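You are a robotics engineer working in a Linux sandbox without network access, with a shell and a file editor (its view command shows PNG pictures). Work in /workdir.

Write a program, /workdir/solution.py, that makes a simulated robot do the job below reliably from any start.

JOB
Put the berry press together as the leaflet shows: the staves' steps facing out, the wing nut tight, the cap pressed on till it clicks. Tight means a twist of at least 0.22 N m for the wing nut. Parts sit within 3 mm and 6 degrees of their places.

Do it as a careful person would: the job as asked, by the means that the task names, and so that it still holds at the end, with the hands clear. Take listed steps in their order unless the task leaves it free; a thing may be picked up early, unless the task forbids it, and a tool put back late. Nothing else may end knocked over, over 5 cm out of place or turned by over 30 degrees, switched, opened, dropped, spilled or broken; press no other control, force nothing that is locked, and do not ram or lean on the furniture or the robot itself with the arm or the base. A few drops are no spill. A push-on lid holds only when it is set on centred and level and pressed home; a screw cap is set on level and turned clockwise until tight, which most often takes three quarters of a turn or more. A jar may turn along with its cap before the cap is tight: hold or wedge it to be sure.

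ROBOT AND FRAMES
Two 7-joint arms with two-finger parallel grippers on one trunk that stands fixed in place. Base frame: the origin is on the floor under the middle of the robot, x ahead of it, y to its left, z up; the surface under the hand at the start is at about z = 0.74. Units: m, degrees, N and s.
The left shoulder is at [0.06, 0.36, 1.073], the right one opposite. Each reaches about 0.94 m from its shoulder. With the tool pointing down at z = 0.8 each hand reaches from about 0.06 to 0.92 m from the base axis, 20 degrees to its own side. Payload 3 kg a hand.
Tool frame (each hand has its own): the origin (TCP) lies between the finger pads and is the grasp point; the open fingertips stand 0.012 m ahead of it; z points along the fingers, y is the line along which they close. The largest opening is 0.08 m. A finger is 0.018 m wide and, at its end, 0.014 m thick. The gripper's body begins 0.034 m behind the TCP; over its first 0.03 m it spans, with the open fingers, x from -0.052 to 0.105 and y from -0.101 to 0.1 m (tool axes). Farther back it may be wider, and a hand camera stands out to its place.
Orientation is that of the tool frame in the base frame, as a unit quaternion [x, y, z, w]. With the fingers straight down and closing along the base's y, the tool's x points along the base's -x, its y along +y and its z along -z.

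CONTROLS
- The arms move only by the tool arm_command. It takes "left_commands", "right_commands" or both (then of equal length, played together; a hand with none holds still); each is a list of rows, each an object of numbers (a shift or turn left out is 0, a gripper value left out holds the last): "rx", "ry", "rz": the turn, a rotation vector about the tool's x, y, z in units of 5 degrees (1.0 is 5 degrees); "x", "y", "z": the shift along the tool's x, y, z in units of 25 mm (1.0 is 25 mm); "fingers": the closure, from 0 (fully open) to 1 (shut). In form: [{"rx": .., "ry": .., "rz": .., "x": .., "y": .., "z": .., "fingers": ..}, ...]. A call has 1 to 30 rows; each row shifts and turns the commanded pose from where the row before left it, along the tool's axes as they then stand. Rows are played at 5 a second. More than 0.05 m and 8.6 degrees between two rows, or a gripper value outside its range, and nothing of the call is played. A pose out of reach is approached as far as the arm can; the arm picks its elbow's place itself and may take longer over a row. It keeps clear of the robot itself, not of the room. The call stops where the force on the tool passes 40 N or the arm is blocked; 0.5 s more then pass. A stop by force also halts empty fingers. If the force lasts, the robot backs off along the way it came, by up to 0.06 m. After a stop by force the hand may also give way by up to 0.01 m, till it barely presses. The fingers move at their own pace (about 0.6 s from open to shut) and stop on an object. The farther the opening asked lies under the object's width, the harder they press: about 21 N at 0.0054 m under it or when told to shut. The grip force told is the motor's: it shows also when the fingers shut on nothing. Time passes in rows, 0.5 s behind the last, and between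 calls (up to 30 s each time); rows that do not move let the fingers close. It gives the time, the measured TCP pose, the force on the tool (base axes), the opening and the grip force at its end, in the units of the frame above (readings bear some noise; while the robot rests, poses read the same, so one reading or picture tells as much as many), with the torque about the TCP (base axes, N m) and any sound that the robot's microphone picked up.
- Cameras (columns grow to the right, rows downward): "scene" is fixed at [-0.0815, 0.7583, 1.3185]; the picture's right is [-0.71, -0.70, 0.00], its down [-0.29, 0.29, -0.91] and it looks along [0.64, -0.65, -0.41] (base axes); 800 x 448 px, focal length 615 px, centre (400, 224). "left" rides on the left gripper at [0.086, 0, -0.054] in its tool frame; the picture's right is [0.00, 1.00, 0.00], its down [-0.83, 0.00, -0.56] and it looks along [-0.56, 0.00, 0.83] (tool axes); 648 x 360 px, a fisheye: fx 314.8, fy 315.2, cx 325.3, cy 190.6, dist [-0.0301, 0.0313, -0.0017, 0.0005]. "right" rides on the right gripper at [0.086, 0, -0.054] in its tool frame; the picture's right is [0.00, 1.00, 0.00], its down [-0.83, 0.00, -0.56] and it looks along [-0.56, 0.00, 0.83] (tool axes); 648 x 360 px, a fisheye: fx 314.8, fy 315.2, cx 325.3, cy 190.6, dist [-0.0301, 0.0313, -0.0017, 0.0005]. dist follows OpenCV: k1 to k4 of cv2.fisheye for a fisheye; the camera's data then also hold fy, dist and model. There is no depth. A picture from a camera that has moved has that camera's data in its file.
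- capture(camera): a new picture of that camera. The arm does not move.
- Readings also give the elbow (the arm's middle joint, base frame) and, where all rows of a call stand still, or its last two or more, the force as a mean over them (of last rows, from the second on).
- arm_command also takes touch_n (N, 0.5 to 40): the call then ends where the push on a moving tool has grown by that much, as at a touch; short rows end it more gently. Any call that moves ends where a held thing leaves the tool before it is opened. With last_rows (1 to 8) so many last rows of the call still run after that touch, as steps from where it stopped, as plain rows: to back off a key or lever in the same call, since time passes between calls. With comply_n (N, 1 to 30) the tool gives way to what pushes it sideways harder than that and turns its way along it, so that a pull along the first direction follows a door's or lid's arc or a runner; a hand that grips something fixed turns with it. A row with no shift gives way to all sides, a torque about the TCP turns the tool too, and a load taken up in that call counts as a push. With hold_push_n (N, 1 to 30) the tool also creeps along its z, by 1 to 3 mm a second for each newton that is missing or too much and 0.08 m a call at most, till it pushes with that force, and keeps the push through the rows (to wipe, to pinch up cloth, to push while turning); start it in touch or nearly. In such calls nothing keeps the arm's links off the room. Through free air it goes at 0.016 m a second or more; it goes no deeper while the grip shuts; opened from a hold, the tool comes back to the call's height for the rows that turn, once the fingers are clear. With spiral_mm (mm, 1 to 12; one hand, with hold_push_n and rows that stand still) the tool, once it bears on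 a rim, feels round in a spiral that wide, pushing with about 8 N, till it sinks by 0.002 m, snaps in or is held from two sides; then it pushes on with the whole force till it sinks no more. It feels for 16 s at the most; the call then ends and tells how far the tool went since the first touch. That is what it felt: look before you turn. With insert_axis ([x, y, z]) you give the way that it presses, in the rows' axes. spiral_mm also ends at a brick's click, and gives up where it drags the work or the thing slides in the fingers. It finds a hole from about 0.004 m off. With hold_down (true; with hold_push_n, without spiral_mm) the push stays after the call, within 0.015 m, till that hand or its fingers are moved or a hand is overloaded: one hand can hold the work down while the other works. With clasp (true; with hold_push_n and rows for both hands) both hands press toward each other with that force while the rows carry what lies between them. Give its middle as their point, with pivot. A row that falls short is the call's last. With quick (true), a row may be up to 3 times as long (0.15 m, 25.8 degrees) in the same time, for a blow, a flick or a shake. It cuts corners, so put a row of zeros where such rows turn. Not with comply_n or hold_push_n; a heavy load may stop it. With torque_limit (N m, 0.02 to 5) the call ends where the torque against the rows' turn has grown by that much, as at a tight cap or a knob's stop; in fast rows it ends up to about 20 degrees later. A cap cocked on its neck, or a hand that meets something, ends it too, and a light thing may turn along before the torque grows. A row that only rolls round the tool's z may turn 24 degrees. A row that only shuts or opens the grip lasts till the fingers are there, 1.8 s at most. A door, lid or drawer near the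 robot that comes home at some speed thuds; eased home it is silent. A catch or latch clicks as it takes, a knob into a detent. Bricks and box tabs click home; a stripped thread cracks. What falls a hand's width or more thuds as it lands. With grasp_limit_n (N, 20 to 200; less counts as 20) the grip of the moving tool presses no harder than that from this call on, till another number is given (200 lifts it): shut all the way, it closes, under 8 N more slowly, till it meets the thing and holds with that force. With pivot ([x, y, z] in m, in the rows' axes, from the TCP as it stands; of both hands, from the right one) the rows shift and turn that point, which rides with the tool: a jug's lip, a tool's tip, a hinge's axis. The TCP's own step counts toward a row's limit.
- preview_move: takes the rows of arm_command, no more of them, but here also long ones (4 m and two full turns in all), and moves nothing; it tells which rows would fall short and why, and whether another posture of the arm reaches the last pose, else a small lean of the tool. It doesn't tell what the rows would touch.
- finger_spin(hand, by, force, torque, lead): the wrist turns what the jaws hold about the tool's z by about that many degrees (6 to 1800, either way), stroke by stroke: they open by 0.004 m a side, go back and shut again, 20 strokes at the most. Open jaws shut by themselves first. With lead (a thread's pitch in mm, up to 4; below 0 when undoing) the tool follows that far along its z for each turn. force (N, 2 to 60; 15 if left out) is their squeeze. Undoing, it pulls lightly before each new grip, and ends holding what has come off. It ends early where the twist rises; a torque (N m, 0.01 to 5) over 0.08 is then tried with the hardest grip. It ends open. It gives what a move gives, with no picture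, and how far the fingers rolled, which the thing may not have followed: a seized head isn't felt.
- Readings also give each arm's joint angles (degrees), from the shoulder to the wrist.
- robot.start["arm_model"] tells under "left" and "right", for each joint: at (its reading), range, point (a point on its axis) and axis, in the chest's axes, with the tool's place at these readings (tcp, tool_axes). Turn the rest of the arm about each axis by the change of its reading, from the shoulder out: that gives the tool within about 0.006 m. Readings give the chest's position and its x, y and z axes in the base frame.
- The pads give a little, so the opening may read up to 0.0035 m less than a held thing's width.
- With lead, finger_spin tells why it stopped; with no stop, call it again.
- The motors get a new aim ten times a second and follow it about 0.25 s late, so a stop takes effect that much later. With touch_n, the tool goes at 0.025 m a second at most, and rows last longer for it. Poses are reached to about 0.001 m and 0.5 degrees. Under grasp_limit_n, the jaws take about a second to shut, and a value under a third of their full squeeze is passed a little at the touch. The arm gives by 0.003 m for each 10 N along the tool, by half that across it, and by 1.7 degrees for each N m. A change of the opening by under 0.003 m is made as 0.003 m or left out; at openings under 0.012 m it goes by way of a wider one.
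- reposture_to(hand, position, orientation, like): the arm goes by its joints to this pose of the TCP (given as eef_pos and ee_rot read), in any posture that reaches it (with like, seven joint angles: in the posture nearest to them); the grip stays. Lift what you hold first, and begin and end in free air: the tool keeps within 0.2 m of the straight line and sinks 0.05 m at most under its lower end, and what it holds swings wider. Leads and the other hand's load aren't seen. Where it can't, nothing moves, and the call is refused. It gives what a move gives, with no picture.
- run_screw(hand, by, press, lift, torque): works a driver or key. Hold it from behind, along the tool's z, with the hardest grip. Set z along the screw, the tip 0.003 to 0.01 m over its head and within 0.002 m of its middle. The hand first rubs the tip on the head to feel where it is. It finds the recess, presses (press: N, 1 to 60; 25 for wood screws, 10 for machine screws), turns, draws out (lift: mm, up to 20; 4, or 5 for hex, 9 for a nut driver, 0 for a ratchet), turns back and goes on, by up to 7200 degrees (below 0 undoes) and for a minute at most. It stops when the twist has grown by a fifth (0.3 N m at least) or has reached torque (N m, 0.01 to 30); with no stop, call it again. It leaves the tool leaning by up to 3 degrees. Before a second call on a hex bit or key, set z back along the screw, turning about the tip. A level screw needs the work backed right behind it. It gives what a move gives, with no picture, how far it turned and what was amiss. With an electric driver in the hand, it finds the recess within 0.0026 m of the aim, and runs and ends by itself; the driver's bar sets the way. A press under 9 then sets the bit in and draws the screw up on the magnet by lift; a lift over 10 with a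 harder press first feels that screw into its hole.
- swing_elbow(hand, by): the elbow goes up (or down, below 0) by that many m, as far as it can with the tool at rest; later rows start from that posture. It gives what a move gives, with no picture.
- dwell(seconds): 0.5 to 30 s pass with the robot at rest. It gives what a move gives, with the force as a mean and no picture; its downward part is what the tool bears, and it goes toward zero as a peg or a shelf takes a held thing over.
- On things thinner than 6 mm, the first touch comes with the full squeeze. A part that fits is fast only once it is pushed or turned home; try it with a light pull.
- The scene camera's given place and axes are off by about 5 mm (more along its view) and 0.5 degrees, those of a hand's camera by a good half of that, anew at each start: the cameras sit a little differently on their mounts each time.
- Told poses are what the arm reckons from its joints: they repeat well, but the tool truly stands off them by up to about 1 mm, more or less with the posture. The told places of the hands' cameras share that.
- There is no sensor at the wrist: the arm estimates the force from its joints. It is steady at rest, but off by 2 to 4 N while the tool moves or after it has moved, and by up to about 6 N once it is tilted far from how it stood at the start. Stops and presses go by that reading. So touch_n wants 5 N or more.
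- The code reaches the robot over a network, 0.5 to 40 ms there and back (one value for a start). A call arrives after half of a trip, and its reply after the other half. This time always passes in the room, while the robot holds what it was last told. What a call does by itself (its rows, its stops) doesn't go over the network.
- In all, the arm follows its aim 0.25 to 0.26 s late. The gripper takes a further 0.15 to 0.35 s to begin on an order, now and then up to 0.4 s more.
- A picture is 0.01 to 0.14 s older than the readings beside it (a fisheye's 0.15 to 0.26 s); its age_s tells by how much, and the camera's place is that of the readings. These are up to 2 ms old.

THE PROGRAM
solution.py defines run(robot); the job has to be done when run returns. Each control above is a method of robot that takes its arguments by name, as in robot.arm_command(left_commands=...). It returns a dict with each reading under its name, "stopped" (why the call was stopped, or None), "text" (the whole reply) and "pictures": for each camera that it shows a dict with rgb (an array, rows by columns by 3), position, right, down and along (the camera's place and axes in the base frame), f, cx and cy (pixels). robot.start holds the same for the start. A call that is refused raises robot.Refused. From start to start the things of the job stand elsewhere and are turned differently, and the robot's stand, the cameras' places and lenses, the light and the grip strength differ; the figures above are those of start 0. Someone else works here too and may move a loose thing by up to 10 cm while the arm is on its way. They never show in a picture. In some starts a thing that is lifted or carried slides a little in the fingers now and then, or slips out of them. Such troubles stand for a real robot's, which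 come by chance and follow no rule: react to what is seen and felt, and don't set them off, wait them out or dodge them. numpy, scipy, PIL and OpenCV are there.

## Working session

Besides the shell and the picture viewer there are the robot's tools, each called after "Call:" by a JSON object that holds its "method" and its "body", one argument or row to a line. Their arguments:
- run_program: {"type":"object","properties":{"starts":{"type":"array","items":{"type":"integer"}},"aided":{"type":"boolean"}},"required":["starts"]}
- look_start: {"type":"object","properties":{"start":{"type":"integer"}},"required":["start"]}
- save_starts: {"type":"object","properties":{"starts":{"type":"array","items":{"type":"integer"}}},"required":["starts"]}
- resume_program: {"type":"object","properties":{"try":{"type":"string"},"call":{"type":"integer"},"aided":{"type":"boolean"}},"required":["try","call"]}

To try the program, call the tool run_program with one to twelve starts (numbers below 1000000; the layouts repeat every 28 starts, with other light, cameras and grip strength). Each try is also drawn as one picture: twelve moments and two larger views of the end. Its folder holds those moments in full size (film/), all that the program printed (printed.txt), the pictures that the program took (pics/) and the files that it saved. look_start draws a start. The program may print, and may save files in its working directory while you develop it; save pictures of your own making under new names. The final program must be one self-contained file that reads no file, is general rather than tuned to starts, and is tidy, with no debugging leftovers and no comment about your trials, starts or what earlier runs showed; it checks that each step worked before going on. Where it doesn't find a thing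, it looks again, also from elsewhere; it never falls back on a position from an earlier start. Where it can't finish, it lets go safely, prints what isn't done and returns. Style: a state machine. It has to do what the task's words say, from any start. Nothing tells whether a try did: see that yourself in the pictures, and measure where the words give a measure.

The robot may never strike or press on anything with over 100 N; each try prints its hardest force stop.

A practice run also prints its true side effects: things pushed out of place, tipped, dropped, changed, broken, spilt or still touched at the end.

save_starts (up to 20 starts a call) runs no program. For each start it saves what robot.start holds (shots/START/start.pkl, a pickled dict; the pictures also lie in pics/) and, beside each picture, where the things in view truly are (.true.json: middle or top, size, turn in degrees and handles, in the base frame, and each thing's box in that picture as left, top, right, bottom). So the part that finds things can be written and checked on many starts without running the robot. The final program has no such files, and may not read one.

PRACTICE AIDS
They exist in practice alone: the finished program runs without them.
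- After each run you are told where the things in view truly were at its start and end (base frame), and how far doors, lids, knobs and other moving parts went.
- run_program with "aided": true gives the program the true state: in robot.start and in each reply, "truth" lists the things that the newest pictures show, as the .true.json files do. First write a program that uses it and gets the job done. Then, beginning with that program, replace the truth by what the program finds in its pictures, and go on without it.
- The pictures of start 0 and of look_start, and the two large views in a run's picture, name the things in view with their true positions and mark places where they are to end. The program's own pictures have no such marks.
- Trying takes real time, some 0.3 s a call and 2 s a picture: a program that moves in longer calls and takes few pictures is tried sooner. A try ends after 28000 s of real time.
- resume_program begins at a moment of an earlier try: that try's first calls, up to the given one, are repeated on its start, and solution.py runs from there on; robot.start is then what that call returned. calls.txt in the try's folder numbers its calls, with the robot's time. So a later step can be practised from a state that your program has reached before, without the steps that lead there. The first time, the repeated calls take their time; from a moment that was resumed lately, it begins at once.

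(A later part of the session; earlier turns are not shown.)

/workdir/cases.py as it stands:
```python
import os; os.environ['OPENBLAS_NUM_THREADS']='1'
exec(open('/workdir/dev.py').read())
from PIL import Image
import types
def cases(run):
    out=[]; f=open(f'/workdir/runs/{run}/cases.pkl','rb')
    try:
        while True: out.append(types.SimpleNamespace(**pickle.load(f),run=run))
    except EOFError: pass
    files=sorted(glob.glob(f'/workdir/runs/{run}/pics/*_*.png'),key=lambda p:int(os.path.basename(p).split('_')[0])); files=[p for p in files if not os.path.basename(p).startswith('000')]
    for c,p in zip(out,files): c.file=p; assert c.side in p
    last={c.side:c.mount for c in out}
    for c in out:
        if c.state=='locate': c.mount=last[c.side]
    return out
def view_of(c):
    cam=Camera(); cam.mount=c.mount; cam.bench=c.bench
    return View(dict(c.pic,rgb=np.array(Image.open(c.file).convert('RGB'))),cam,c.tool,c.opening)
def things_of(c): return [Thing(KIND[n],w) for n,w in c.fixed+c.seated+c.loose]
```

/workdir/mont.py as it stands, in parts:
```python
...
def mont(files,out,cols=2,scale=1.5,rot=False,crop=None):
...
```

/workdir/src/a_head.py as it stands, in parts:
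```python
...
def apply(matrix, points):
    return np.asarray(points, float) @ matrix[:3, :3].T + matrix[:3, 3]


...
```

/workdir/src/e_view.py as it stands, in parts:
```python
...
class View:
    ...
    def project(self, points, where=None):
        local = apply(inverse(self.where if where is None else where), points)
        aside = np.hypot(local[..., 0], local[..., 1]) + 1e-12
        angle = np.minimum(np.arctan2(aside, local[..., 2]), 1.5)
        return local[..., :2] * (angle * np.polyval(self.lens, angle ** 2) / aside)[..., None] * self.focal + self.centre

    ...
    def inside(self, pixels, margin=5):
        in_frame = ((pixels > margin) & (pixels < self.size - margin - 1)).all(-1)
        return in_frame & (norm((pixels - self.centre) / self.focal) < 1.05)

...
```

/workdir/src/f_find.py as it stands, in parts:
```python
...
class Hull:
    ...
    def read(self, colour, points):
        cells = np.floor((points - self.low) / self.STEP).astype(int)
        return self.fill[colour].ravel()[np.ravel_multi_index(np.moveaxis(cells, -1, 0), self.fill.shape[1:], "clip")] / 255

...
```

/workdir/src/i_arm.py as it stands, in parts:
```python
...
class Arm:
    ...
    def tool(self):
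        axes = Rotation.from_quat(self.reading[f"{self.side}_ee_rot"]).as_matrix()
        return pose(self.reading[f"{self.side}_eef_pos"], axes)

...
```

View /workdir/start0/pics/000_scene.png

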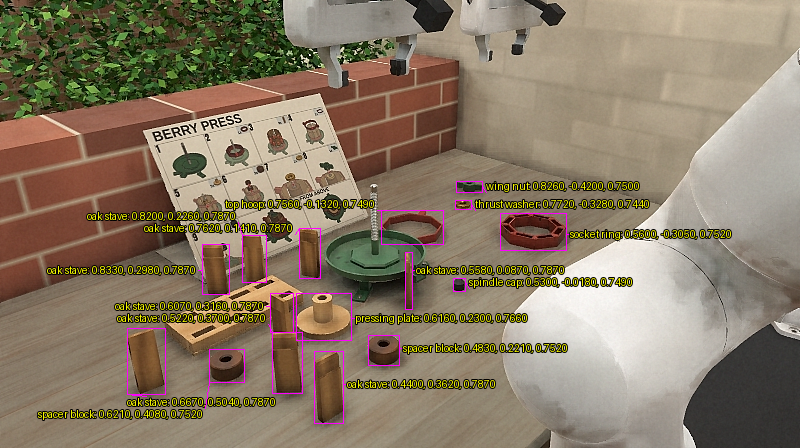

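```bash
cd /workdir; cut -c1-230 runs/023_start30/log.txt | head -230
```

```text
  locate #39 t63.4 [729.6 100.3 740. ] -0.2 a0.69 leaf[193.5  74.4   0. ]
  take_stock #39 t63.4 rack:0.66 sock:0.58 pres:0.84 top :0.64 stav:0.76 stav:0.61 stav:0.71 stav:0.66 stav:0.72 stav:0.59 stav:0.66 stav:0.64 spac:0.70 spac:0.76 wing:0.66 wash:0.73 cap:0.70
choose #39 t63.4 socket ring [562.1 -74.5 752. ] right w18 l40 z21 c8.1 cpu2.2
  approach #44 t93.1 e[-1.2  1.1  0. ] dy0 tilt0/0 true[563. -75. 752.] h110
  pick #46 t100.0 op18.0
    #49 in_hand a0.70 slid[ 0.9 -0.5 -0.1] [ 0.4 -0.2  0.3] e[-1.7  1.   0.1] dy-0 tilt1/0 true[731. 100. 962.]
    #51 in_hand a0.70 slid[ 0.3  0.1 -0.1] [-0.1  0.2  0. ] e[-1.4  0.4  0.8] dy0 tilt0/0 true[730. 101. 801.]
    #55 seated socket ring True a0.74 sh0.54 d[-1.6 -0.1  0.9] 0.5 e[-2.   1.2  0.9] dy-0 tilt0/0 true[730.  99. 787.]
choose #55 t120.7 stave [842.7 143.3 787.5] left w34 l12 z92 c2.1 cpu0.7
  approach #61 t137.4 e[-1.6 -0.2  0.5] dy0 tilt0/0 true[843. 143. 787.] h38
  pick #63 t142.0 op33.0
    #66 in_hand a0.85 slid[ 1.   0.7 -0.7] [ 0.2 -0.1  0.2] e[0.7 0.1 1.4] dy0 tilt0/0 true[729.  46. 909.]
    #68 in_hand a0.90 slid[ 0.3 -0.  -0.5] [ 0.1  0.  -0.1] e[0.8 0.1 2. ] dy0 tilt0/0 true[729.  44. 853.]
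    #72 seated stave True a0.87 sh0.93 d[ 0.5 -0.5  2.5] 0.7 e[-0.   0.3  2. ] dy-1 tilt0/0 true[730.  44. 827.]
choose #72 t159.3 stave [854.2 307.2 787.5] left w34 l12 z92 c1.6 cpu1.0
  approach #74 t166.0 e[0.6 0.2 0.5] dy0 tilt0/0 true[854. 307. 787.] h39
  pick #76 t170.6 op33.0
    #78 in_hand a0.74 slid[ 2.9  0.3 -2.3] [ 0.  -1.9 -0.1] e[-1.4  1.4  2.2] dy0 tilt2/0 true[691. 139. 908.]
    #80 in_hand a0.72 slid[-0.1 -0.2 -0.1] [ 0.   0.1 -0.1] e[-1.8  1.7  3. ] dy1 tilt0/2 true[693. 138. 852.]
    #84 seated stave True a0.77 sh0.84 d[-0.4  0.6  1. ] 2.8 e[-0.9  1.2  0.5] dy0 tilt3/0 true[691. 139. 827.]
choose #84 t183.0 stave [461.2 289.  787.5] left w34 l0 z92 c1.0 cpu1.3
  approach #86 t188.1 e[-0.9 -0.5  0.5] dy-0 tilt0/0 true[462. 288. 787.] h40
  pick #88 t192.8 op33.0
    #91 in_hand a0.96 slid[ 0.6  0.7 -1. ] [-0.4 -0.4 -0.3] e[-0.6  0.9  1.6] dy-0 tilt1/0 true[785. 100. 893.]
    #93 in_hand a0.91 slid[ 0.  -0.  -0.2] [ 0.  -0.5  0.4] e[-0.1  0.2  1.3] dy-1 tilt1/0 true[786. 100. 853.]
    #97 seated stave True a0.87 sh0.43 d[ 0.  -0.5  1.5] 0.4 e[0.1 0.6 1. ] dy0 tilt0/0 true[785.  99. 827.]
choose #97 t211.7 stave [814.1 204.5 787.5] left w34 l0 z98 c3.4 cpu1.4
  approach #100 t222.5 e[-0.5 -1.2  0.5] dy-0 tilt0/0 true[814. 204. 787.] h32
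  pick #102 t226.8 op32.8
    #105 in_hand a0.83 slid[ 1.6  1.  -1.7] [ 0.3 -0.4  0.3] e[0.8 0.9 2.2] dy-1 tilt1/0 true[768.  62. 941.]
    #107 in_hand a0.82 slid[-0.3  0.   0.3] [0.3 0.1 0.1] e[0.7 0.7 1.2] dy-0 tilt0/0 true[768.  60. 853.]
    #111 seated stave True a0.87 sh0.67 d[-0.1 -0.   2.3] 0.6 e[-0.3  0.9  1.8] dy-0 tilt1/0 true[769.  60. 827.]
choose #111 t244.8 stave [563.6 198.8 787.5] left w34 l0 z98 c3.4 cpu2.0
  approach #113 t252.7 e[ 0.2 -1.4  0.5] dy1 tilt0/0 true[564. 198. 787.] h31
  pick #115 t256.4 op33.0
    #117 in_hand a0.84 slid[ 1.4  0.6 -2.4] [ 0.5 -0.4  0.8] e[0.8 0.2 2.2] dy0 tilt1/1 true[690.  61. 941.]
    #119 in_hand a0.74 slid[ 0.3 -0.1 -0.1] [0.1 0.1 0.5] e[ 0.6 -0.1  1.9] dy-1 tilt0/1 true[689.  61. 852.]
    #123 seated stave True a0.82 sh0.56 d[1.  1.3 0.3] 2.4 e[ 1.3  2.5 -0.2] dy-1 tilt2/0 true[690.  60. 827.]
choose #123 t269.4 stave [678.3 315.5 787.5] left w34 l0 z98 c3.5 cpu1.7
  approach #125 t277.4 e[ 1.3 -0.7  0.5] dy0 tilt0/0 true[678. 314. 787.] h33
  pick #127 t281.8 op33.0
    #129 in_hand a0.84 slid[ 1.2  0.7 -2.4] [ 0.8 -0.3  0.1] e[-0.   0.1  2.1] dy-0 tilt0/0 true[769. 138. 941.]
    #131 in_hand a0.76 slid[ 0.2 -0.4  0.6] [0.2 0.1 0.4] e[ 0.2 -0.2  1.2] dy-0 tilt1/0 true[769. 139. 852.]
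    #135 seated stave True a0.85 sh0.67 d[-0.3 -0.   1.9] 0.6 e[-0.3  0.4  1.4] dy-1 tilt0/0 true[769. 139. 827.]
choose #135 t296.6 stave [806.1 532.1 787.5] left w34 l0 z98 c3.2 cpu1.1
  approach #137 t301.4 e[ 0.4 -1.2  0.5] dy-0 tilt0/0 true[806. 532. 787.] h33
  pick #139 t305.2 op32.8
    #141 in_hand a0.62 slid[ 4.5  0.6 -3.3] [-0.3 -1.2 -0.2] e[0.6 2.3 2.5] dy0 tilt1/0 true[729. 157. 942.]
    #143 in_hand a0.64 slid[-1.  -0.2  1.3] [0.  0.3 0.3] e[-0.1  1.1  2.1] dy-1 tilt0/1 true[730. 154. 850.]
    #147 seated stave True a0.76 sh0.84 d[-0.   0.8  1.6] 1.7 e[0.7 1.6 1.1] dy0 tilt2/0 true[729. 155. 827.]
choose #147 t319.3 stave [536.1 294.  787.5] left w34 l0 z98 c3.5 cpu1.1
  approach #149 t323.2 e[ 0.6 -0.3  0.5] dy1 tilt0/0 true[537. 293. 787.] h32
  pick #151 t326.9 op32.8
    #153 in_hand a0.89 slid[ 2.2 -0.2 -2. ] [ 0.6 -0.3 -0.1] e[-0.2 -0.   1.8] dy0 tilt1/1 true[677. 101. 941.]
    #155 in_hand a0.77 slid[-0.5  0.   0.1] [0.1 1.1 0.4] e[1.  0.1 1.4] dy-0 tilt1/0 true[673. 100. 852.]
    #159 seated stave True a0.80 sh0.62 d[-0.1 -1.2  2.3] 1.0 e[0.  0.3 1.8] dy0 tilt1/0 true[674.  99. 827.]
choose #159 t342.1 top hoop [ 748.2 -109.4  749. ] right w14 l0 z14 c1.6 cpu1.0
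  approach #165 t357.9 e[-0.9  1.4  0. ] dy0 tilt0/0 true[ 749. -110.  749.] h118
  pick #167 t365.1 op13.5
    #169 in_hand a0.56 slid[ 0.9  0.6 -0.1] [-0.1  5.9  0.4] e[-0.9 -0.6 -7.5] dy-1 tilt6/1 true[731.  99. 954.]
    #171 in_hand a0.64 slid[ 2.   0.5 -1.3] [0.5 0.2 1. ] e[-0.1 -1.4 -7.2] dy-1 tilt0/6 true[730. 100. 897.]
    #175 seated top hoop True a0.77 sh0.50 d[-2.1  1.5  0.3] 0.5 e[-1.5  0.7  0.3] dy-1 tilt0/0 true[729. 101. 861.]
choose #175 t381.1 pressing plate [562.3  74.3 766. ] left w32 l0 z54 c2.1 cpu6.8
  approach #180 t398.7 e[0.3 0.8 0. ] dy0 tilt0/0 true[563.  73. 766.] h79
  pick #182 t404.8 op30.5
    #184 in_hand a0.69 slid[ 0.5  0.9 -1.5] [ 0.  -0.1 -0.3] e[0.5 0.7 0.6] dy0 tilt0/0 true[730. 101. 972.]
    #186 in_hand a0.70 slid[-0.1 -0.1 -0. ] [-0.  -0.1  0.5] e[0.4 1.  0.9] dy0 tilt0/0 true[729.  99. 955.]
    #191 seated pressing plate True a0.79 sh0.69 d[ 0.9 -0.8 -0.3] 0.4 e[ 0.6 -0.5 -0.3] dy0 tilt0/0 true[730. 100. 809.]
choose #191 t424.1 spacer [882.9 476.6 752. ] left w48 l24 z25 c4.3 cpu3.1
  approach #194 t434.8 e[-0.8  0.9  0. ] dy0 tilt0/0 true[883. 476. 752.] h111
  pick #196 t442.3 op47.0
    #199 in_hand a0.75 slid[-1.5  0.7 -0.8] [ 0.1 -0.3 -0.5] e[ 1.1 -0.9  1.5] dy0 tilt0/0 true[729. 101. 958.]
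    #201 in_hand a0.75 slid[-0.1  0.1  1.1] [-0.4  0.9 -0.2] e[ 1.1 -0.2  1.1] dy0 tilt1/0 true[729. 101. 940.]
    #205 seated spacer True a0.64 sh0.79 d[ 1.6 -1.8 -2.2] 2.0 e[ 1.2 -1.5 -2.2] dy0 tilt2/0 true[730. 100. 847.]
choose #205 t460.8 spacer [599.5 554.5 752. ] left w48 l0 z25 c0.9 cpu4.3
  approach #207 t469.0 e[ 0.4 -0.3  0. ] dy0 tilt0/0 true[599. 554. 752.] h104
  pick #209 t476.4 op46.7
    #211 in_hand a0.65 slid[-0.9  0.9  0.5] [-0.3 -1.8 -0.5] e[ 1.8 -1.2 -0.8] dy0 tilt2/1 true[728. 101. 957.]
    #213 in_hand a0.64 slid[ 0.5 -0.   0.1] [-0.   0.1 -0.3] e[ 1.4 -0.5 -0.8] dy0 tilt0/2 true[729. 101. 943.]
    #217 seated spacer True a0.72 sh0.77 d[1.1 0.1 0.3] 0.8 e[-0.3  1.4  0.3] dy0 tilt1/0 true[731.  99. 871.]
choose #217 t491.7 washer [ 675.8 -356.   744. ] right w38 l12 z15 c2.6 cpu1.1
  approach #222 t502.4 e[-2.1  1.2  0. ] dy0 tilt0/0 true[ 677. -357.  744.] h120
  pick #224 t510.4 op36.7
    #226 in_hand a0.77 slid[-2.1  1.4  2.2] [-0.7  0.5  0.1] e[ 0.2  1.9 -1. ] dy0 tilt1/0 true[730. 101. 948.]
    #228 in_hand a0.76 slid[ 0.4  0.2 -0.3] [0.3 0.1 0. ] e[-0.3  1.7 -1.4] dy0 tilt0/1 true[730.  98. 934.]
    #232 seated washer True a0.75 sh0.75 d[-0.1  0.2 -1.6] 1.9 e[-0.5  1.5 -1.6] dy0 tilt2/0 true[730.  99. 887.]
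choose #232 t524.2 wing nut [ 603.7 -366.7  750. ] right w32 l12 z16 c1.6 cpu0.8
  approach #235 t529.8 e[-1.4 -0.5  0. ] dy-0 tilt0/0 true[ 605. -367.  750.] h118
  pick #237 t537.5 op31.5
    #240 in_hand a0.62 slid[-0.9  1.5  0.6] [ 0.1  0.1 -0. ] e[-0.2  1.3 -0. ] dy-0 tilt0/0 true[730. 101. 956.]
    #242 in_hand a0.67 slid[-2.5  0.2  2.6] [-0.4  4.  -0.2] e[ 1.   3.9 -2.6] dy0 tilt4/0 true[730.  98. 939.]
    # 243 ommanded pose now lies on the row's line, as far along as the tool got  [727.7  97.5 933.6] F [0.4, 1.6, 0.7] T [0.01, -0.18, -0.13] op 0.0315
  try_again #244 t551.7 
    #245 in_hand a0.69 slid[-0.2 -0.4  0.2] [ 0.5 -0.3  0.2] e[ 2.1  3.9 -2.6] dy-0 tilt1/4 true[727.  97. 946.]
    #247 in_hand a0.70 slid[ 0.1  0.3 -0.1] [-0.2 -0.  -0.5] e[ 1.1  3.2 -2.9] dy0 tilt0/4 true[728.  98. 942.]
    # 248 ommanded pose now lies on the row's line, as far along as the tool got  [727.2  96.9 934.7] F [-0.1, 3.0, 0.3] T [-0.13, -0.16, -0.06] op 0.0315
  try_again #249 t557.5 
    #250 in_hand a0.68 slid[-0.1  0.1  0.1] [-0.1 -0.4  0. ] e[ 1.4  3.5 -2.2] dy0 tilt1/5 true[727.  97. 946.]
    #252 in_hand a0.68 slid[ 0.4 -0.1 -0.1] [-0.4  0.2 -0.1] e[ 1.   3.3 -2.2] dy-0 tilt0/4 true[728.  97. 941.]
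    # 253 ommanded pose now lies on the row's line, as far along as the tool got  [726.7  96.7 935. ] F [0.4, 1.5, 0.7] T [0.04, -0.19, -0.1] op 0.0315
  try_again #254 t563.1 
    #255 in_hand a0.67 slid[-0.6  0.1  0.2] [ 0.3 -0.4 -0. ] e[ 2.   4.3 -2.7] dy-0 tilt1/5 true[726.  96. 947.]
    #257 in_hand a0.67 slid[ 0.3  0.1 -0.2] [-0.1  0.1  0. ] e[ 1.6  3.7 -2.2] dy-0 tilt0/4 true[727.  97. 941.]
    # 258 ommanded pose now lies on the row's line, as far along as the tool got  [728.2  98.1 933.1] F [2.3, 3.6, -1.7] T [0.13, -0.34, -0.09] op 0.0315
  try_again #259 t568.8 
    #260 in_hand a0.68 slid[-0.2  0.1  0.3] [ 0.  -0.4 -0. ] e[ 1.6  3.9 -2.4] dy-0 tilt0/4 true[728.  97. 947.]
    #262 in_hand a0.66 slid[ 0.1 -0.2 -0. ] [-0.1 -0.   0.1] e[ 0.9  3.4 -3. ] dy-0 tilt0/4 true[728.  97. 942.]
    # 263 ommanded pose now lies on the row's line, as far along as the tool got  [727.8  97.5 933.6] F [0.8, 2.1, 0.3] T [-0.06, -0.3, -0.12] op 0.0315
try_again #264 t574.6 FAILED Mishap the wing nut won't go in
  recover #264 t574.6 
    #266 in_hand a0.58 slid[-0.9 -0.7  0.1] [ 0.2 -0.6 -0.1] e[-4.2  3.4 -1.7] dy-0 tilt1/5 true[533. -51. 871.]
    #268 in_hand a0.66 slid[ 0.6 -0.2  0.2] [ 0.1 -0.1  0.5] e[-3.6  3.5 -2. ] dy-0 tilt0/4 true[533. -53. 766.]
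  survey #309 t649.4 
    #309 seated washer True a0.60 sh0.80 d[ 0.7 -0.5  0.8] 0.8 e[0.4 0.8 0.8] dy0 tilt1/0 true[730.  99. 887.]
  take_stock #309 t649.4 rack:0.61 wing:0.75 cap:0.71
choose #309 t649.4 wing nut [531.5 -51.2 750. ] left w32 l0 z16 c0.4 cpu0.7
  approach #312 t660.8 e[-0.1  1.   0. ] dy-0 tilt0/0 true[533. -52. 750.] h112
  pick #314 t668.3 op31.5
    #316 in_hand a0.65 slid[-1.2  0.7  0.2] [ 0.1 -2.2  0.1] e[ 0.9 -1.  -0.3] dy0 tilt2/0 true[730. 102. 955.]
    #318 in_hand a0.63 slid[ 0.5  0.2 -0.1] [-0.1  0.3  0.1] e[ 0.8 -0.3 -0.1] dy-0 tilt0/2 true[729. 101. 940.]
    #322 seated wing nut True a0.67 sh0.69 d[0.7 0.2 0.9] 0.8 e[0.4 0.5 0.9] dy0 tilt1/0 true[730. 100. 912.]
turn_nut #329 t696.1 FAILED Mishap the fingers didn't close on the wing tips
  recover #329 t696.1 
  survey #366 t755.9 
    #366 seated wing nut True a0.56 sh0.82 d[ 0.2 -0.1  0.6] 1.4 e[-0.2  0.2  0.6] dy1 tilt1/0 true[730. 100. 912.]
  take_stock #366 t755.9 rack:0.59 cap:0.65
turn_nut #374 t779.5 FAILED Mishap the fingers didn't close on the wing tips
  recover #374 t779.5 
  survey #413 t842.7 
    #413 seated wing nut True a0.58 sh0.82 d[ 0.2 -0.3  0.7] 1.4 e[-0.2  0.   0.7] dy0 tilt1/0 true[730. 100. 912.]
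  take_stock #413 t842.7 rack:0.64 cap:0.61
turn_nut #421 t866.5 FAILED Mishap the fingers didn't close on the wing tips
  recover #421 t866.5 
  survey #460 t929.5 
    #460 seated wing nut True a0.57 sh0.84 d[ 0.3 -0.1  0.6] 1.6 e[-0.1  0.2  0.6] dy0 tilt2/0 true[730. 100. 912.]
  take_stock #460 t929.5 rack:0.63 cap:0.72
    # 468   [730.   99.9 914.9] F [-0.6, 1.6, 4.7] T [-0.21, -0.11, 0.15] op 0.068
  turn_nut #469 t960.8 e[-0.4  0.3  0.2] dy-0 tilt0/0 true[730. 100. 912.] stalls0
    # 473   [731.4 100.5 911.3] F [9.4, 0.8, 2.4] T [-0.12, 0.21, 0.07] op 0.068
  turn_nut #474 t974.8 e[-0.4  0.3  0.5] dy1 tilt0/0 true[730. 100. 911.] stalls0
turn_nut #478 t981.6 FAILED Mishap the fingers didn't close on the wing tips
  recover #478 t981.6 
  survey #517 t1043.6 
    #517 seated wing nut True a0.56 sh0.84 d[ 0.5 -0.3 -0.7] 3.0 e[ 0.2 -0.   0.8] dy0 tilt1/0 true[730. 100. 910.]
  take_stock #517 t1043.6 rack:0.62 cap:0.70
    # 525   [730.1 100.  913.5] F [1.0, 2.0, 5.7] T [-0.06, 0.08, 0.0] op 0.068
  turn_nut #526 t1074.4 e[-0.4  0.3  0.8] dy-0 tilt0/0 true[730. 100. 910.] stalls0
    # 530   [731.7 100.5 909.4] F [11.1, 1.9, 1.7] T [-0.3, -0.12, 0.2] op 0.068
  turn_nut #531 t1088.6 e[-0.4  0.3  0.7] dy-0 tilt0/0 true[730. 100. 909.] stalls0
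turn_nut #535 t1096.0 FAILED Mishap the fingers didn't close on the wing tips
  recover #535 t1096.0 
  survey #574 t1159.6 
    #574 seated wing nut True a0.58 sh0.84 d[ 0.2 -0.1 -0.8] 1.2 e[-0.2  0.2  0.9] dy0 tilt1/0 true[730. 100. 908.]
  take_stock #574 t1159.6 rack:0.63 cap:0.44([ 263.1 -144.4  749. ] tilt180)
turn_nut #582 t1183.1 FAILED Mishap the fingers didn't close on the wing tips
  recover #582 t1183.1 
  survey #621 t1246.4 
    #621 seated wing nut True a0.57 sh0.84 d[ 0.3 -0.1 -0.7] 1.8 e[-0.1  0.2  1. ] dy1 tilt2/0 true[730. 100. 908.]
  take_stock #621 t1246.4 rack:0.63 cap:0.69
    # 629   [729.4  99.5 911.1] F [-2.1, 0.1, 0.5] T [-0.21, 0.01, 0.08] op 0.0683
  turn_nut #630 t1276.9 e[-0.4  0.3  0.9] dy-1 tilt0/0 true[730. 100. 908.] stalls0
    # 634   [730.9 100.1 909.9] F [7.6, 3.8, 0.9] T [-0.11, -0.01, 0.06] op 0.068
  turn_nut #635 t1291.1 e[-0.4  0.3  0.9] dy0 tilt0/0 true[730. 100. 907.] stalls0
    # 639   [733.1 101.4 908.4] F [18.8, 2.0, 1.5] T [-0.11, -0.23, 0.11] op 0.068
  turn_nut #640 t1306.9 e[-0.4  0.3  0.7] dy-0 tilt0/0 true[730. 100. 906.] stalls0
turn_nut #642 t1310.7 FAILED Mishap the arm fell short of its aim
  recover #642 t1310.7 
  survey #680 t1369.6 
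    #680 seated wing nut True a0.51 sh0.82 d[ 0.5  0.1 -0.5] 0.4 e[0.1 0.4 0.2] dy0 tilt0/0 true[730. 100. 906.]
  take_stock #680 t1369.6 rack:0.61 cap:0.69
    # 688   [729.6  99.6 908.6] F [-1.5, -0.9, 0.3] T [-0.04, 0.1, 0.11] op 0.068
  turn_nut #689 t1400.1 e[-0.4  0.3  0.5] dy1 tilt0/0 true[730. 100. 906.] stalls0
    # 693   [730.3 100.1 906.8] F [2.9, 2.7, 1.0] T [-0.16, 0.01, 0.2] op 0.068
  turn_nut #694 t1414.9 e[-0.4  0.3  0.1] dy-0 tilt0/0 true[730. 100. 905.] stalls0
    # 698   [729.3  99.4 906.8] F [-6.0, 0.3, 5.7] T [-0.27, -0.23, 0.23] op 0.068
  turn_nut #699 t1428.8 e[-0.4  0.3  0.8] dy-1 tilt0/0 true[730. 100. 904.] stalls0
    # 703   [729.8  99.2 905.7] F [4.4, -2.3, 1.8] T [-0.2, -0.55, 0.22] op 0.068
    # 704   [729.3  99.6 905.1] F [-3.1, -1.4, 2.0] T [-0.63, -0.95, 0.05] op 0.068
  turn_nut #705 t1449.5 e[-0.4  0.3  0.2] dy0 tilt0/0 true[730. 100. 903.] stalls0
turn_nut #709 t1456.1 FAILED Mishap the fingers didn't close on the wing tips
  recover #709 t1456.1 
  survey #748 t1518.7 
    #748 seated wing nut True a0.56 sh0.78 d[ 0.5 -0.1 -0.8] 1.7 e[0.1 0.2 0.4] dy1 tilt1/0 true[730. 100. 902.]
  take_stock #748 t1518.7 rack:0.62 cap:0.69
    # 756   [729.4 100.9 904.7] F [1.9, 3.3, 1.8] T [-0.06, 0.3, 0.1] op 0.068
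    # 757 e grew by the amount asked; the commanded pose is now the measured one  [730.8 100.2 904.6] F [1.3, 1.8, 2.3] T [-1.08, -0.72, -0.08] op 0.068
  turn_nut #758 t1556.5 e[-0.4  0.3  0.2] dy0 tilt0/0 true[730. 100. 902.] stalls1
    # 762 e grew by the amount asked; the commanded pose is now the measured one  [729.2  99.3 904.3] F [-0.8, 0.8, 4.5] T [0.78, 0.83, 0.27] op 0.068
  turn_nut #764 t1567.5 e[-0.4  0.3  0.1] dy0 tilt0/0 true[730. 100. 901.] stalls2
choose #764 t1567.5 cap [ 629.9 -296.8  749. ] right w22 l12 z15 c2.0 cpu1.2
  approach #769 t1578.6 e[-1.7 -0.   0. ] dy0 tilt0/0 true[ 631. -297.  749.] h119
  pick #771 t1586.3 op20.8
    #773 in_hand a0.76 slid[-2.   1.2  1.5] [ 0.1 -1.1  0. ] e[ 1.   2.2 -1.3] dy0 tilt1/0 true[729. 101. 954.]
    #775 in_hand a0.74 slid[ 0.3  0.3 -0.2] [-0.1  0.4 -0. ] e[ 0.9  1.9 -1.3] dy0 tilt1/2 true[728.  98. 939.]
  try_again #777 t1596.2 
    #778 in_hand a0.73 slid[-0.4  0.2  0.2] [-0.3 -0.1  0. ] e[ 1.1  2.6 -1. ] dy0 tilt1/1 true[728.  98. 941.]
    #780 in_hand a0.75 slid[-0.  -0.3 -0. ] [ 0.1 -0.2 -0. ] e[ 1.3  2.3 -1.2] dy0 tilt0/1 true[728.  98. 939.]
  try_again #782 t1601.7 
    #783 in_hand a0.73 slid[ 0.3  0.  -0.1] [ 0.   0.1 -0.1] e[ 0.3  2.3 -0.5] dy0 tilt0/1 true[728.  98. 941.]
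    #785 in_hand a0.74 slid[-0.2  0.1  0.1] [ 0.2 -0.3 -0.1] e[ 0.7  2.4 -0.9] dy0 tilt1/1 true[728.  98. 938.]
  try_again #787 t1607.1 
    #788 in_hand a0.74 slid[-0.4 -0.2  0.1] [-0.2  0.1  0.2] e[ 1.   3.  -0.9] dy0 tilt0/1 true[728.  97. 940.]
    #790 in_hand a0.75 slid[ 0.2  0.  -0. ] [ 0.1 -0.1  0. ] e[ 1.2  3.1 -1.1] dy0 tilt0/1 true[728.  97. 939.]
  try_again #792 t1612.6 
    #793 in_hand a0.73 slid[ 0.   0.3 -0. ] [-0.2  0.2 -0.1] e[ 1.2  2.6 -1.2] dy0 tilt0/1 true[728.  98. 942.]
    #795 in_hand a0.73 slid[0.2 0.1 0.1] [-0.1  0.  -0.1] e[ 1.   2.4 -1.5] dy0 tilt0/1 true[728.  98. 939.]
try_again #797 t1618.2 FAILED Mishap the cap won't go in
  recover #797 t1618.2 
    #799 in_hand a0.74 slid[-0.8 -1.1 -0.4] [0.9 0.2 0. ] e[-3.1  2.1 -0.6] dy0 tilt1/1 true[533. -51. 869.]
    #801 in_hand a0.84 slid[-0.1  0.1  0.2] [-0.6 -0.3 -0.1] e[-2.8  2.3  0. ] dy0 tilt1/1 true[532. -51. 764.]
  survey #843 t1691.6 
    #843 seated wing nut True a0.53 sh0.77 d[ 0.1 -0.3  0.5] 0.9 e[-0.2  0.   0.6] dy0 tilt1/0 true[730. 100. 901.]
  take_stock #843 t1691.6 rack:0.60 cap:0.75
choose #843 t1691.6 cap [531.6 -51.9 749. ] left w22 l0 z14 c0.7 cpu2.3
  approach #846 t1704.0 e[ 0.2 -0.2  0. ] dy0 tilt0/0 true[533. -52. 749.] h120
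  pick #848 t1711.5 op20.8
    #850 in_hand a0.85 slid[-1.2  1.   0. ] [-0.1 -1.5 -0. ] e[ 1.5 -1.4  0.8] dy0 tilt1/0 true[730. 101. 953.]
    #852 in_hand a0.82 slid[ 0.4 -0.1 -0.5] [ 0.1  0.2 -0.1] e[ 0.6 -0.7  0.8] dy0 tilt0/1 true[729. 101. 939.]
    #856 seated cap True a0.71 sh1.00 d[ 1.2 -0.3  0.9] 0.6 e[0.8 1.  0.9] dy0 tilt1/0 true[730.  99. 924.]
    # 861 ommanded pose now lies on the row's line, as far along as the tool got snap [730.2 100.6 944.8] F [0.1, 1.8, 3.2] T [-0.11, -0.15, 0.22] op 0.0
  press_cap #862 t1734.4 
  finish #865 t1740.7 
real 1540 cpu 164 clock 1740.7
```

```bash
cd /workdir; cut -c1-200 runs/023_start32/log.txt | head -150
```

```text
  locate #40 t65.1 [680.5   0.3 740. ] -0.0 a0.68 leaf[203.   -0.3   0. ]
take_stock #40 t65.1 FAILED Mishap not seen: cap
  recover #40 t65.1 
  survey #79 t164.2 
  take_stock #79 t164.2 rack:0.61 sock:0.63 pres:0.79 top :0.69 stav:0.63 stav:0.66 stav:0.67 stav:0.78 stav:0.79 stav:0.73 stav:0.73 stav:0.81 spac:0.68 spac:0.69 wing:0.76 wash:0.78 cap:0.75
choose #79 t164.2 socket ring [ 588.2 -239.6  752. ] right w18 l40 z21 c8.3 cpu1.6
  approach #82 t183.5 e[-0.4 -0.3  0. ] dy-0 tilt0/0 true[ 589. -239.  752.] h112
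  pick #84 t190.6 op18.0
carry #84 t190.6 FAILED Mishap there is no clear way
  recover #84 t190.6 
    #86 in_hand a0.70 slid[ 0.6  0.8 -1.4] [-0.1  0.  -0. ] e[-0.6 -0.2  1.7] dy0 tilt10/10 true[ 630. -274.  882.]
    #88 in_hand a0.68 slid[ 0.1  0.2 -0. ] [-0.2  0.  -0.1] e[-0.5 -0.1  1.3] dy0 tilt10/10 true[ 630. -275.  776.]
  survey #129 t268.3 
take_stock #129 t268.3 FAILED Mishap not seen: cap
  recover #129 t268.3 
  survey #168 t365.9 
take_stock #168 t365.9 FAILED Mishap not seen: cap
  recover #168 t365.9 
  survey #203 t456.0 
  take_stock #203 t456.0 rack:0.61 sock:0.60 pres:0.80 top :0.70 stav:0.64 stav:0.78 stav:0.73 stav:0.64 stav:0.68 stav:0.77 stav:0.78 stav:0.56 spac:0.72 spac:0.71 wing:0.74 wash:0.77 cap:0.84
choose #203 t456.0 socket ring [ 631.4 -274.   752. ] right w18 l40 z21 c8.3 cpu1.3
  approach #207 t481.3 e[-0.5  0.2  0. ] dy-0 tilt0/0 true[ 632. -274.  752.] h111
  pick #209 t488.4 op18.0
    #211 in_hand a0.70 slid[-0.   0.8 -1.8] [-0.2  0.  -0. ] e[-0.9 -0.3  1.1] dy-0 tilt0/0 true[682.   1. 961.]
    #213 in_hand a0.72 slid[ 0.  -0.1 -0.4] [-0.4 -0.2 -0.1] e[-1.2  0.1  1.9] dy-0 tilt0/0 true[680.   0. 801.]
    #217 seated socket ring True a0.80 sh0.40 d[-1.3  0.4  1.9] 0.3 e[-0.8  0.7  1.9] dy0 tilt0/0 true[680.   0. 787.]
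choose #217 t507.4 stave [833.2 -17.6 787.5] left w34 l24 z92 c3.2 cpu0.8
  approach #223 t525.7 e[1.6 0.  0.5] dy-1 tilt0/0 true[832. -18. 787.] h70
  pick #225 t531.6 op33.5
    #227 in_hand a0.70 slid[ 3.4  0.1 -3.3] [ 0.1 -1.4 -0.7] e[0.6 1.5 1.9] dy-0 tilt1/1 true[680.  58. 910.]
    #229 in_hand a0.71 slid[ 0.4  0.1 -0. ] [-0.2 -0.2 -0. ] e[0.6 2.3 1.6] dy-0 tilt0/2 true[680.  56. 854.]
    #233 seated stave True a0.62 sh0.84 d[-0.3  1.9  1.3] 0.6 e[1.2 1.7 0.8] dy-1 tilt1/0 true[679.  56. 827.]
choose #233 t545.4 stave [915.9 360.9 787.5] left w34 l24 z92 c4.3 cpu0.7
approach #240 t562.3 FAILED Mishap the stave isn't seen where it was
  recover #240 t562.3 
  survey #278 t622.2 
    #278 seated stave True a0.64 sh1.00 d[-1.1  0.4  0.8] 0.4 e[0.4 0.2 0.3] dy-1 tilt0/0 true[679.  56. 827.]
take_stock #278 t622.2 FAILED Mishap not seen: cap
  recover #278 t622.2 
  survey #315 t709.2 
    #315 seated stave True a0.66 sh1.00 d[-1.5  0.6  0.2] 0.5 e[ 0.   0.4 -0.3] dy-1 tilt0/0 true[679.  56. 827.]
  take_stock #315 t709.2 rack:0.62 pres:0.80 top :0.70 stav:0.61 stav:0.66 stav:0.67 stav:0.77 stav:0.70 stav:0.79 stav:0.82 spac:0.70 spac:0.69 wing:0.73 wash:0.79 cap:0.75
choose #315 t709.2 stave [908.1 354.5 787.5] left w34 l24 z98 c5.0 cpu0.9
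  approach #318 t728.0 e[-0.8  0.   0.5] dy-8 tilt0/0 true[907. 353. 787.] h34
  pick #320 t732.9 op33.7
    #322 in_hand a0.74 slid[-1.6  0.9 -1.6] [ 1.1 -0.  -1. ] e[0.9 0.4 1.3] dy-7 tilt1/1 true[719. -40. 910.]
    #324 in_hand a0.87 slid[-0.2 -0.3 -0.6] [ 0.  -0.2  0.1] e[0.8 0.3 1.6] dy-8 tilt1/0 true[719. -38. 853.]
  try_again #326 t744.4 
    #327 in_hand a0.73 slid[0.1 0.3 0. ] [0.1 0.2 0.3] e[1.1 0.5 2.2] dy-8 tilt0/0 true[718. -37. 850.]
    #329 in_hand a0.73 slid[ 0.9 -0.3  3.6] [0.1 0.2 0.4] e[ 0.7 -0.2 -2.2] dy-8 tilt0/0 true[719. -38. 854.]
    # 330 ommanded pose now lies on the row's line, as far along as the tool got  [717.  -35.9 896.3] F [0.6, -1.9, 0.5] T [0.12, 0.03, 0.23] op 0.0337
  try_again #331 t749.9 
    #332 in_hand a0.90 slid[ 0.   0.2 -0.4] [-0.1  0.5 -0.3] e[ 0.3  0.4 -1.1] dy-8 tilt1/0 true[719. -37. 860.]
    #334 in_hand a0.89 slid[-1.3 -0.2 -2.9] [-0.2 -0.2 -0.4] e[0.7 0.4 1.6] dy-8 tilt0/0 true[719. -37. 857.]
    # 335 ommanded pose now lies on the row's line, as far along as the tool got  [716.9 -37.8 896.1] F [0.1, -1.4, 1.2] T [0.25, 0.2, 0.27] op 0.0337
  try_again #336 t755.5 
    #337 in_hand a0.87 slid[-0.7  0.1 -1.1] [-0.2  1.4  0. ] e[1.  0.5 2.5] dy-7 tilt1/1 true[718. -39. 857.]
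    #339 in_hand a0.82 slid[ 1.  -0.1  0.9] [-0.1 -0.6 -0.2] e[0.3 0.8 2. ] dy-7 tilt1/0 true[719. -38. 852.]
    # 340 ommanded pose now lies on the row's line, as far along as the tool got  [718.9 -36.3 895.3] F [1.0, -1.0, 2.2] T [0.1, 0.26, 0.14] op 0.0337
  try_again #341 t760.9 
    #342 in_hand a0.84 slid[-0.7  0.2  0.1] [ 0.2  1.8 -0.1] e[0.3 1.  1.6] dy-7 tilt2/0 true[720. -38. 857.]
    #344 in_hand a0.81 slid[0.4 0.2 5.3] [-0.2 -1.4 -0.1] e[ 2.9 -1.  -3.2] dy-6 tilt1/2 true[720. -38. 854.]
    # 346  thud [714.3 -33.8 895.2] F [0.5, -1.8, 0.2] T [0.28, 0.16, 0.28] op 0.0516
    #348 seated stave False a0.00 sh0.16 d[ 0.7 -0.1 16.7] 0.3 e[ 41.5 -95.1  16.2] dy-136 tilt0/0 true[679.  56. 827.]
check #348 t767.6 FAILED Mishap the stave isn't seen in its place
  recover #348 t767.6 
  survey #387 t828.0 
    #387 seated stave True a0.61 sh1.00 d[-1.   0.7  1.7] 0.7 e[0.5 0.5 1.2] dy-1 tilt1/0 true[679.  56. 827.]
    #387 seated stave False a0.04 sh1.00 d[ 0.3 -0.5  9.8] 2.5 e[ 41.  -95.4   9.3] dy-138 tilt1/0 true[679.  56. 827.]
take_stock #387 t828.0 FAILED Mishap not seen: cap
  recover #387 t828.0 
  survey #423 t913.8 
    #423 seated stave True a0.64 sh1.00 d[-0.9  0.2  0.3] 0.9 e[ 0.6  0.1 -0.2] dy-1 tilt1/0 true[679.  56. 827.]
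take_stock #423 t913.8 FAILED Mishap not seen: cap
  recover #423 t913.8 
  survey #457 t1003.0 
    #457 seated stave True a0.62 sh1.00 d[-1.6  0.2  0.4] 0.9 e[-0.1  0.  -0.1] dy-0 tilt1/0 true[679.  56. 827.]
  take_stock #457 t1003.0 rack:0.61 pres:0.78 top :0.76 stav:0.85([ 789.  -127.1  757. ] tilt90) stav:0.80 stav:0.59 stav:0.65 stav:0.70 stav:0.67 spac:0.75 spac:0.70 wing:0.76 wash:0.73 cap:0.63 stav
choose #457 t1003.0 stave STAGE [ 789.  -127.1  757. ] right w11 l90 z62 c12.8 cpu0.6
  approach #460 t1036.6 e[ 0.1 -0.2  0. ] dy0 tilt90/90 true[ 788. -127.  757.] h112
  pick #462 t1043.7 op11.0
    #464 in_hand a0.83 slid[ 0.6  0.3 -1.1] [-0.1 -0.1  0. ] e[ 0.1 -0.3  1.2] dy0 tilt89/90 true[ 605. -252.  875.]
    #466 in_hand a0.83 slid[ 0.4 -0.1 -0.5] [ 0.  -0.3  0. ] e[-0.6  0.3  1.9] dy-0 tilt90/90 true[ 606. -250.  770.]
  survey #508 t1119.8 
    #508 seated stave True a0.64 sh1.00 d[-0.9  0.4  1. ] 1.1 e[0.6 0.3 0.5] dy-0 tilt1/0 true[679.  56. 827.]
take_stock #508 t1119.8 FAILED Mishap not seen: cap
  recover #508 t1119.8 
  survey #546 t1207.5 
    #546 seated stave True a0.66 sh1.00 d[-1.1  0.4  0.5] 0.4 e[ 0.4  0.2 -0. ] dy-1 tilt0/0 true[679.  56. 827.]
take_stock #546 t1207.5 FAILED Mishap not seen: cap
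  recover #546 t1207.5 
  survey #580 t1296.1 
    #580 seated stave True a0.64 sh1.00 d[-1.2  0.6  0.4] 0.5 e[ 0.3  0.4 -0.1] dy-1 tilt0/0 true[679.  56. 827.]
  take_stock #580 t1296.1 rack:0.61 pres:0.79 top :0.75 stav:0.80 stav:0.74([ 605.  -249.3  757. ] tilt90) stav:0.66 stav:0.65 stav:0.70 stav:0.72 stav:0.76 spac:0.73 spac:0.68 wing:0.71 wash:0.75 cap
choose #580 t1296.1 stave [ 605.  -249.3  757. ] right w11 l60 z62 c9.7 cpu0.3
  approach #584 t1317.3 e[0.3 0.5 0. ] dy-0 tilt90/90 true[ 605. -249.  757.] h121
  pick #586 t1324.8 op11.0
    #589 in_hand a0.77 slid[ 1.1  0.4 -0.4] [ 0.3 -0.3  0.3] e[ 0.7 -0.8  0.8] dy-0 tilt0/0 true[641. -39. 909.]
    #591 in_hand a0.79 slid[ 0.5  0.  -0. ] [ 0.  -0.5 -0.1] e[-0.  -0.5 -0.7] dy-1 tilt1/0 true[641. -40. 854.]
    #595 seated stave False a0.65 sh0.76 d[-0.2 -0.7 16.7] 1.7 e[ 0.1  0.3 16.2] dy-2 tilt2/0 true[641. -40. 827.]
check #595 t1343.0 FAILED Mishap the stave isn't seen in its place
  recover #595 t1343.0 
  survey #636 t1412.7 
    #636 seated stave True a0.67 sh1.00 d[-1.5  0.   1.1] 0.7 e[ 0.1 -0.1  0.6] dy-0 tilt0/0 true[679.  56. 827.]
    #636 seated stave True a0.61 sh1.00 d[-1.  -1.   1.2] 0.7 e[-0.7  0.1  0.7] dy-0 tilt0/0 true[641. -40. 827.]
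take_stock #636 t1412.7 FAILED Mishap not seen: cap
  recover #636 t1412.7 
  survey #673 t1500.6 
    #673 seated stave True a0.67 sh1.00 d[-1.4  0.4  0.4] 0.8 e[ 0.1  0.2 -0.1] dy-0 tilt0/0 true[679.  56. 827.]
    #673 seated stave True a0.57 sh1.00 d[-0.6 -0.9  0.3] 0.9 e[-0.4  0.2 -0.2] dy-0 tilt0/0 true[641. -40. 827.]
  take_stock #673 t1500.6 rack:0.62 pres:0.79 top :0.69 stav:0.62 stav:0.69 stav:0.77 stav:0.70 stav:0.81 stav:0.74 spac:0.67 spac:0.69 wing:0.76 wash:0.75 cap:0.74
choose #673 t1500.6 stave [685.5 116.3 787.5] left w8 l0 z98 c4.8 cpu1.4
  approach #677 t1523.7 e[0.8 0.3 0.5] dy-0 tilt0/0 true[685. 115. 787.] h34
  pick #679 t1527.7 op6.7
    #681 in_hand a0.83 slid[ 0.8  0.  -2.2] [ 0.8 -0.1  1. ] e[0.  1.3 2.3] dy-1 tilt1/1 true[734.   0. 909.]
    #683 in_hand a0.85 slid[ 1.3  0.2 -1.2] [ 0.  -0.4  0.3] e[0.5 2.2 3.4] dy-2 tilt1/0 true[736.   0. 853.]
insert #683 t1536.3 FAILED Mishap the stave has slid too far in the fingers
  recover #683 t1536.3 
    #686 in_hand a0.89 slid[-1.2  0.7  1. ] [0.1 0.2 0.1] e[0.8 0.8 2.7] dy-1 tilt0/0 true[480. 499. 903.]
    #688 in_hand a0.90 slid[-0.1 -0.2  0.4] [ 0.   0.3 -0.3] e[0.6 1.4 2.3] dy-1 tilt0/0 true[480. 499. 800.]
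  survey #730 t1616.6 
    #730 seated stave True a0.58 sh1.00 d[-0.9  0.5  0.9] 0.7 e[0.6 0.3 0.4] dy-0 tilt0/0 true[679.  56. 827.]
    #730 seated stave True a0.55 sh1.00 d[-0.5 -1.1  0.7] 1.0 e[-0.3 -0.   0.2] dy-0 tilt1/0 true[641. -40. 827.]
take_stock #730 t1616.6 FAILED Mishap not seen: cap
  recover #730 t1616.6 
  survey #769 t1708.1 
    #769 seated stave True a0.65 sh1.00 d[-1.5  0.3  0.4] 0.7 e[ 0.1  0.1 -0.1] dy-0 tilt0/0 true[679.  56. 827.]
    #769 seated stave True a0.58 sh1.00 d[-1.  -0.7  0.2] 1.0 e[-0.8  0.4 -0.3] dy-0 tilt0/0 true[641. -40. 827.]
take_stock #769 t1708.1 FAILED Mishap not seen: cap
  recover #769 t1708.1 
  survey #803 t1798.2 
    #803 seated stave True a0.65 sh1.00 d[-1.2  0.4  0.4] 0.3 e[ 0.3  0.2 -0.1] dy-1 tilt0/0 true[679.  56. 827.]
    #803 seated stave True a0.63 sh1.00 d[-0.7 -0.9  0.1] 1.0 e[-0.5  0.2 -0.4] dy-0 tilt0/0 true[641. -40. 827.]
  take_stock #803 t1798.2 rack:0.60 pres:0.80 top :0.76 stav:0.80 stav:0.75 stav:0.73 stav:0.61 stav:0.77 stav:0.81 spac:0.72 spac:0.71 wing:0.76 wash:0.76 cap:0.85
choose #803 t1798.2 stave [415.  268.8 787.5] left w34 l0 z92 c3.2 cpu2.9
  approach #807 t1821.9 e[1.1 1.1 0.5] dy-0 tilt0/0 true[414. 268. 787.] h40
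  pick #809 t1826.7 op33.4
    #812 in_hand a0.74 slid[ 2.7 -0.2 -3. ] [ 1.1 -1.5  0.6] e[1.8 0.  3. ] dy-0 tilt2/1 true[736.   1. 909.]
    #814 in_hand a0.73 slid[ 0.5 -0.2 -0.4] [-0.5  0.1 -0.6] e[2.3 0.1 3.3] dy0 tilt0/1 true[734.   1. 852.]
    #818 seated stave True a0.75 sh0.92 d[1.4 1.1 0.7] 3.2 e[2.4 0.4 0.2] dy0 tilt3/0 true[735.   1. 827.]
choose #818 t1848.1 stave [792.6  58.9 787.5] left w34 l0 z98 c3.7 cpu0.9
  approach #820 t1851.3 e[-1.3 -0.2  0.5] dy0 tilt0/0 true[792.  58. 787.] h32
  pick #822 t1855.7 op33.3
    #824 in_hand a0.86 slid[ 2.7  0.3 -2.1] [ 1.  -0.2 -0. ] e[0.9 0.6 1.8] dy-0 tilt1/1 true[679. -53. 942.]
    #826 in_hand a0.78 slid[-0.5 -0.1  0.1] [-0.1  0.9  0.4] e[0.9 0.5 1.5] dy0 tilt1/0 true[680. -56. 852.]
    #830 seated stave True a0.87 sh0.46 d[1.1 0.8 0.8] 1.1 e[0.6 0.6 0.3] dy-1 tilt1/0 true[681. -55. 827.]
choose #830 t1872.7 stave [746.5 104.3 787.5] left w34 l0 z98 c3.4 cpu1.6
  approach #833 t1882.7 e[0.9 1.5 0.5] dy-0 tilt0/0 true[746. 103. 787.] h32
  pick #835 t1887.1 op33.1
    #837 in_hand a0.67 slid[ 5.1  0.2 -3.5] [-0.2 -1.4 -0.4] e[-1.1  2.6  3.9] dy0 tilt1/1 true[640.  40. 941.]
```

```bash
cd /workdir; cat > w1.py <<'E'
exec(open('cases.py').read())
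ims=[]
for run_ in('023_start32','023_start30'):
    A=cases(run_); base=A[-1].fixed[0][1]
    best=sorted(A,key=lambda c:c.tool[0,3]+ (0 if c.pic['along'][0]<-0.2 else 1))[:2]
    for c in best:
        v=view_of(c); im=v.image.clip(0,255).astype(np.uint8).copy()
        for dx,col in((-.30,(0,255,0)),(-.35,(255,255,0)),(-.40,(255,0,0)),(-.47,(0,0,255))):
            P=v.project(apply(base,[(dx,y,0) for y in np.arange(-.7,.7,.01)])); P=P[v.inside(P)].astype(int); im[P[:,1],P[:,0]]=col; im[P[:,1]+1,P[:,0]]=col
        ims.append(im)
mont(ims,'pics/a.png',2,1.2)
E
python w1.py
```

```text
(no output)
```

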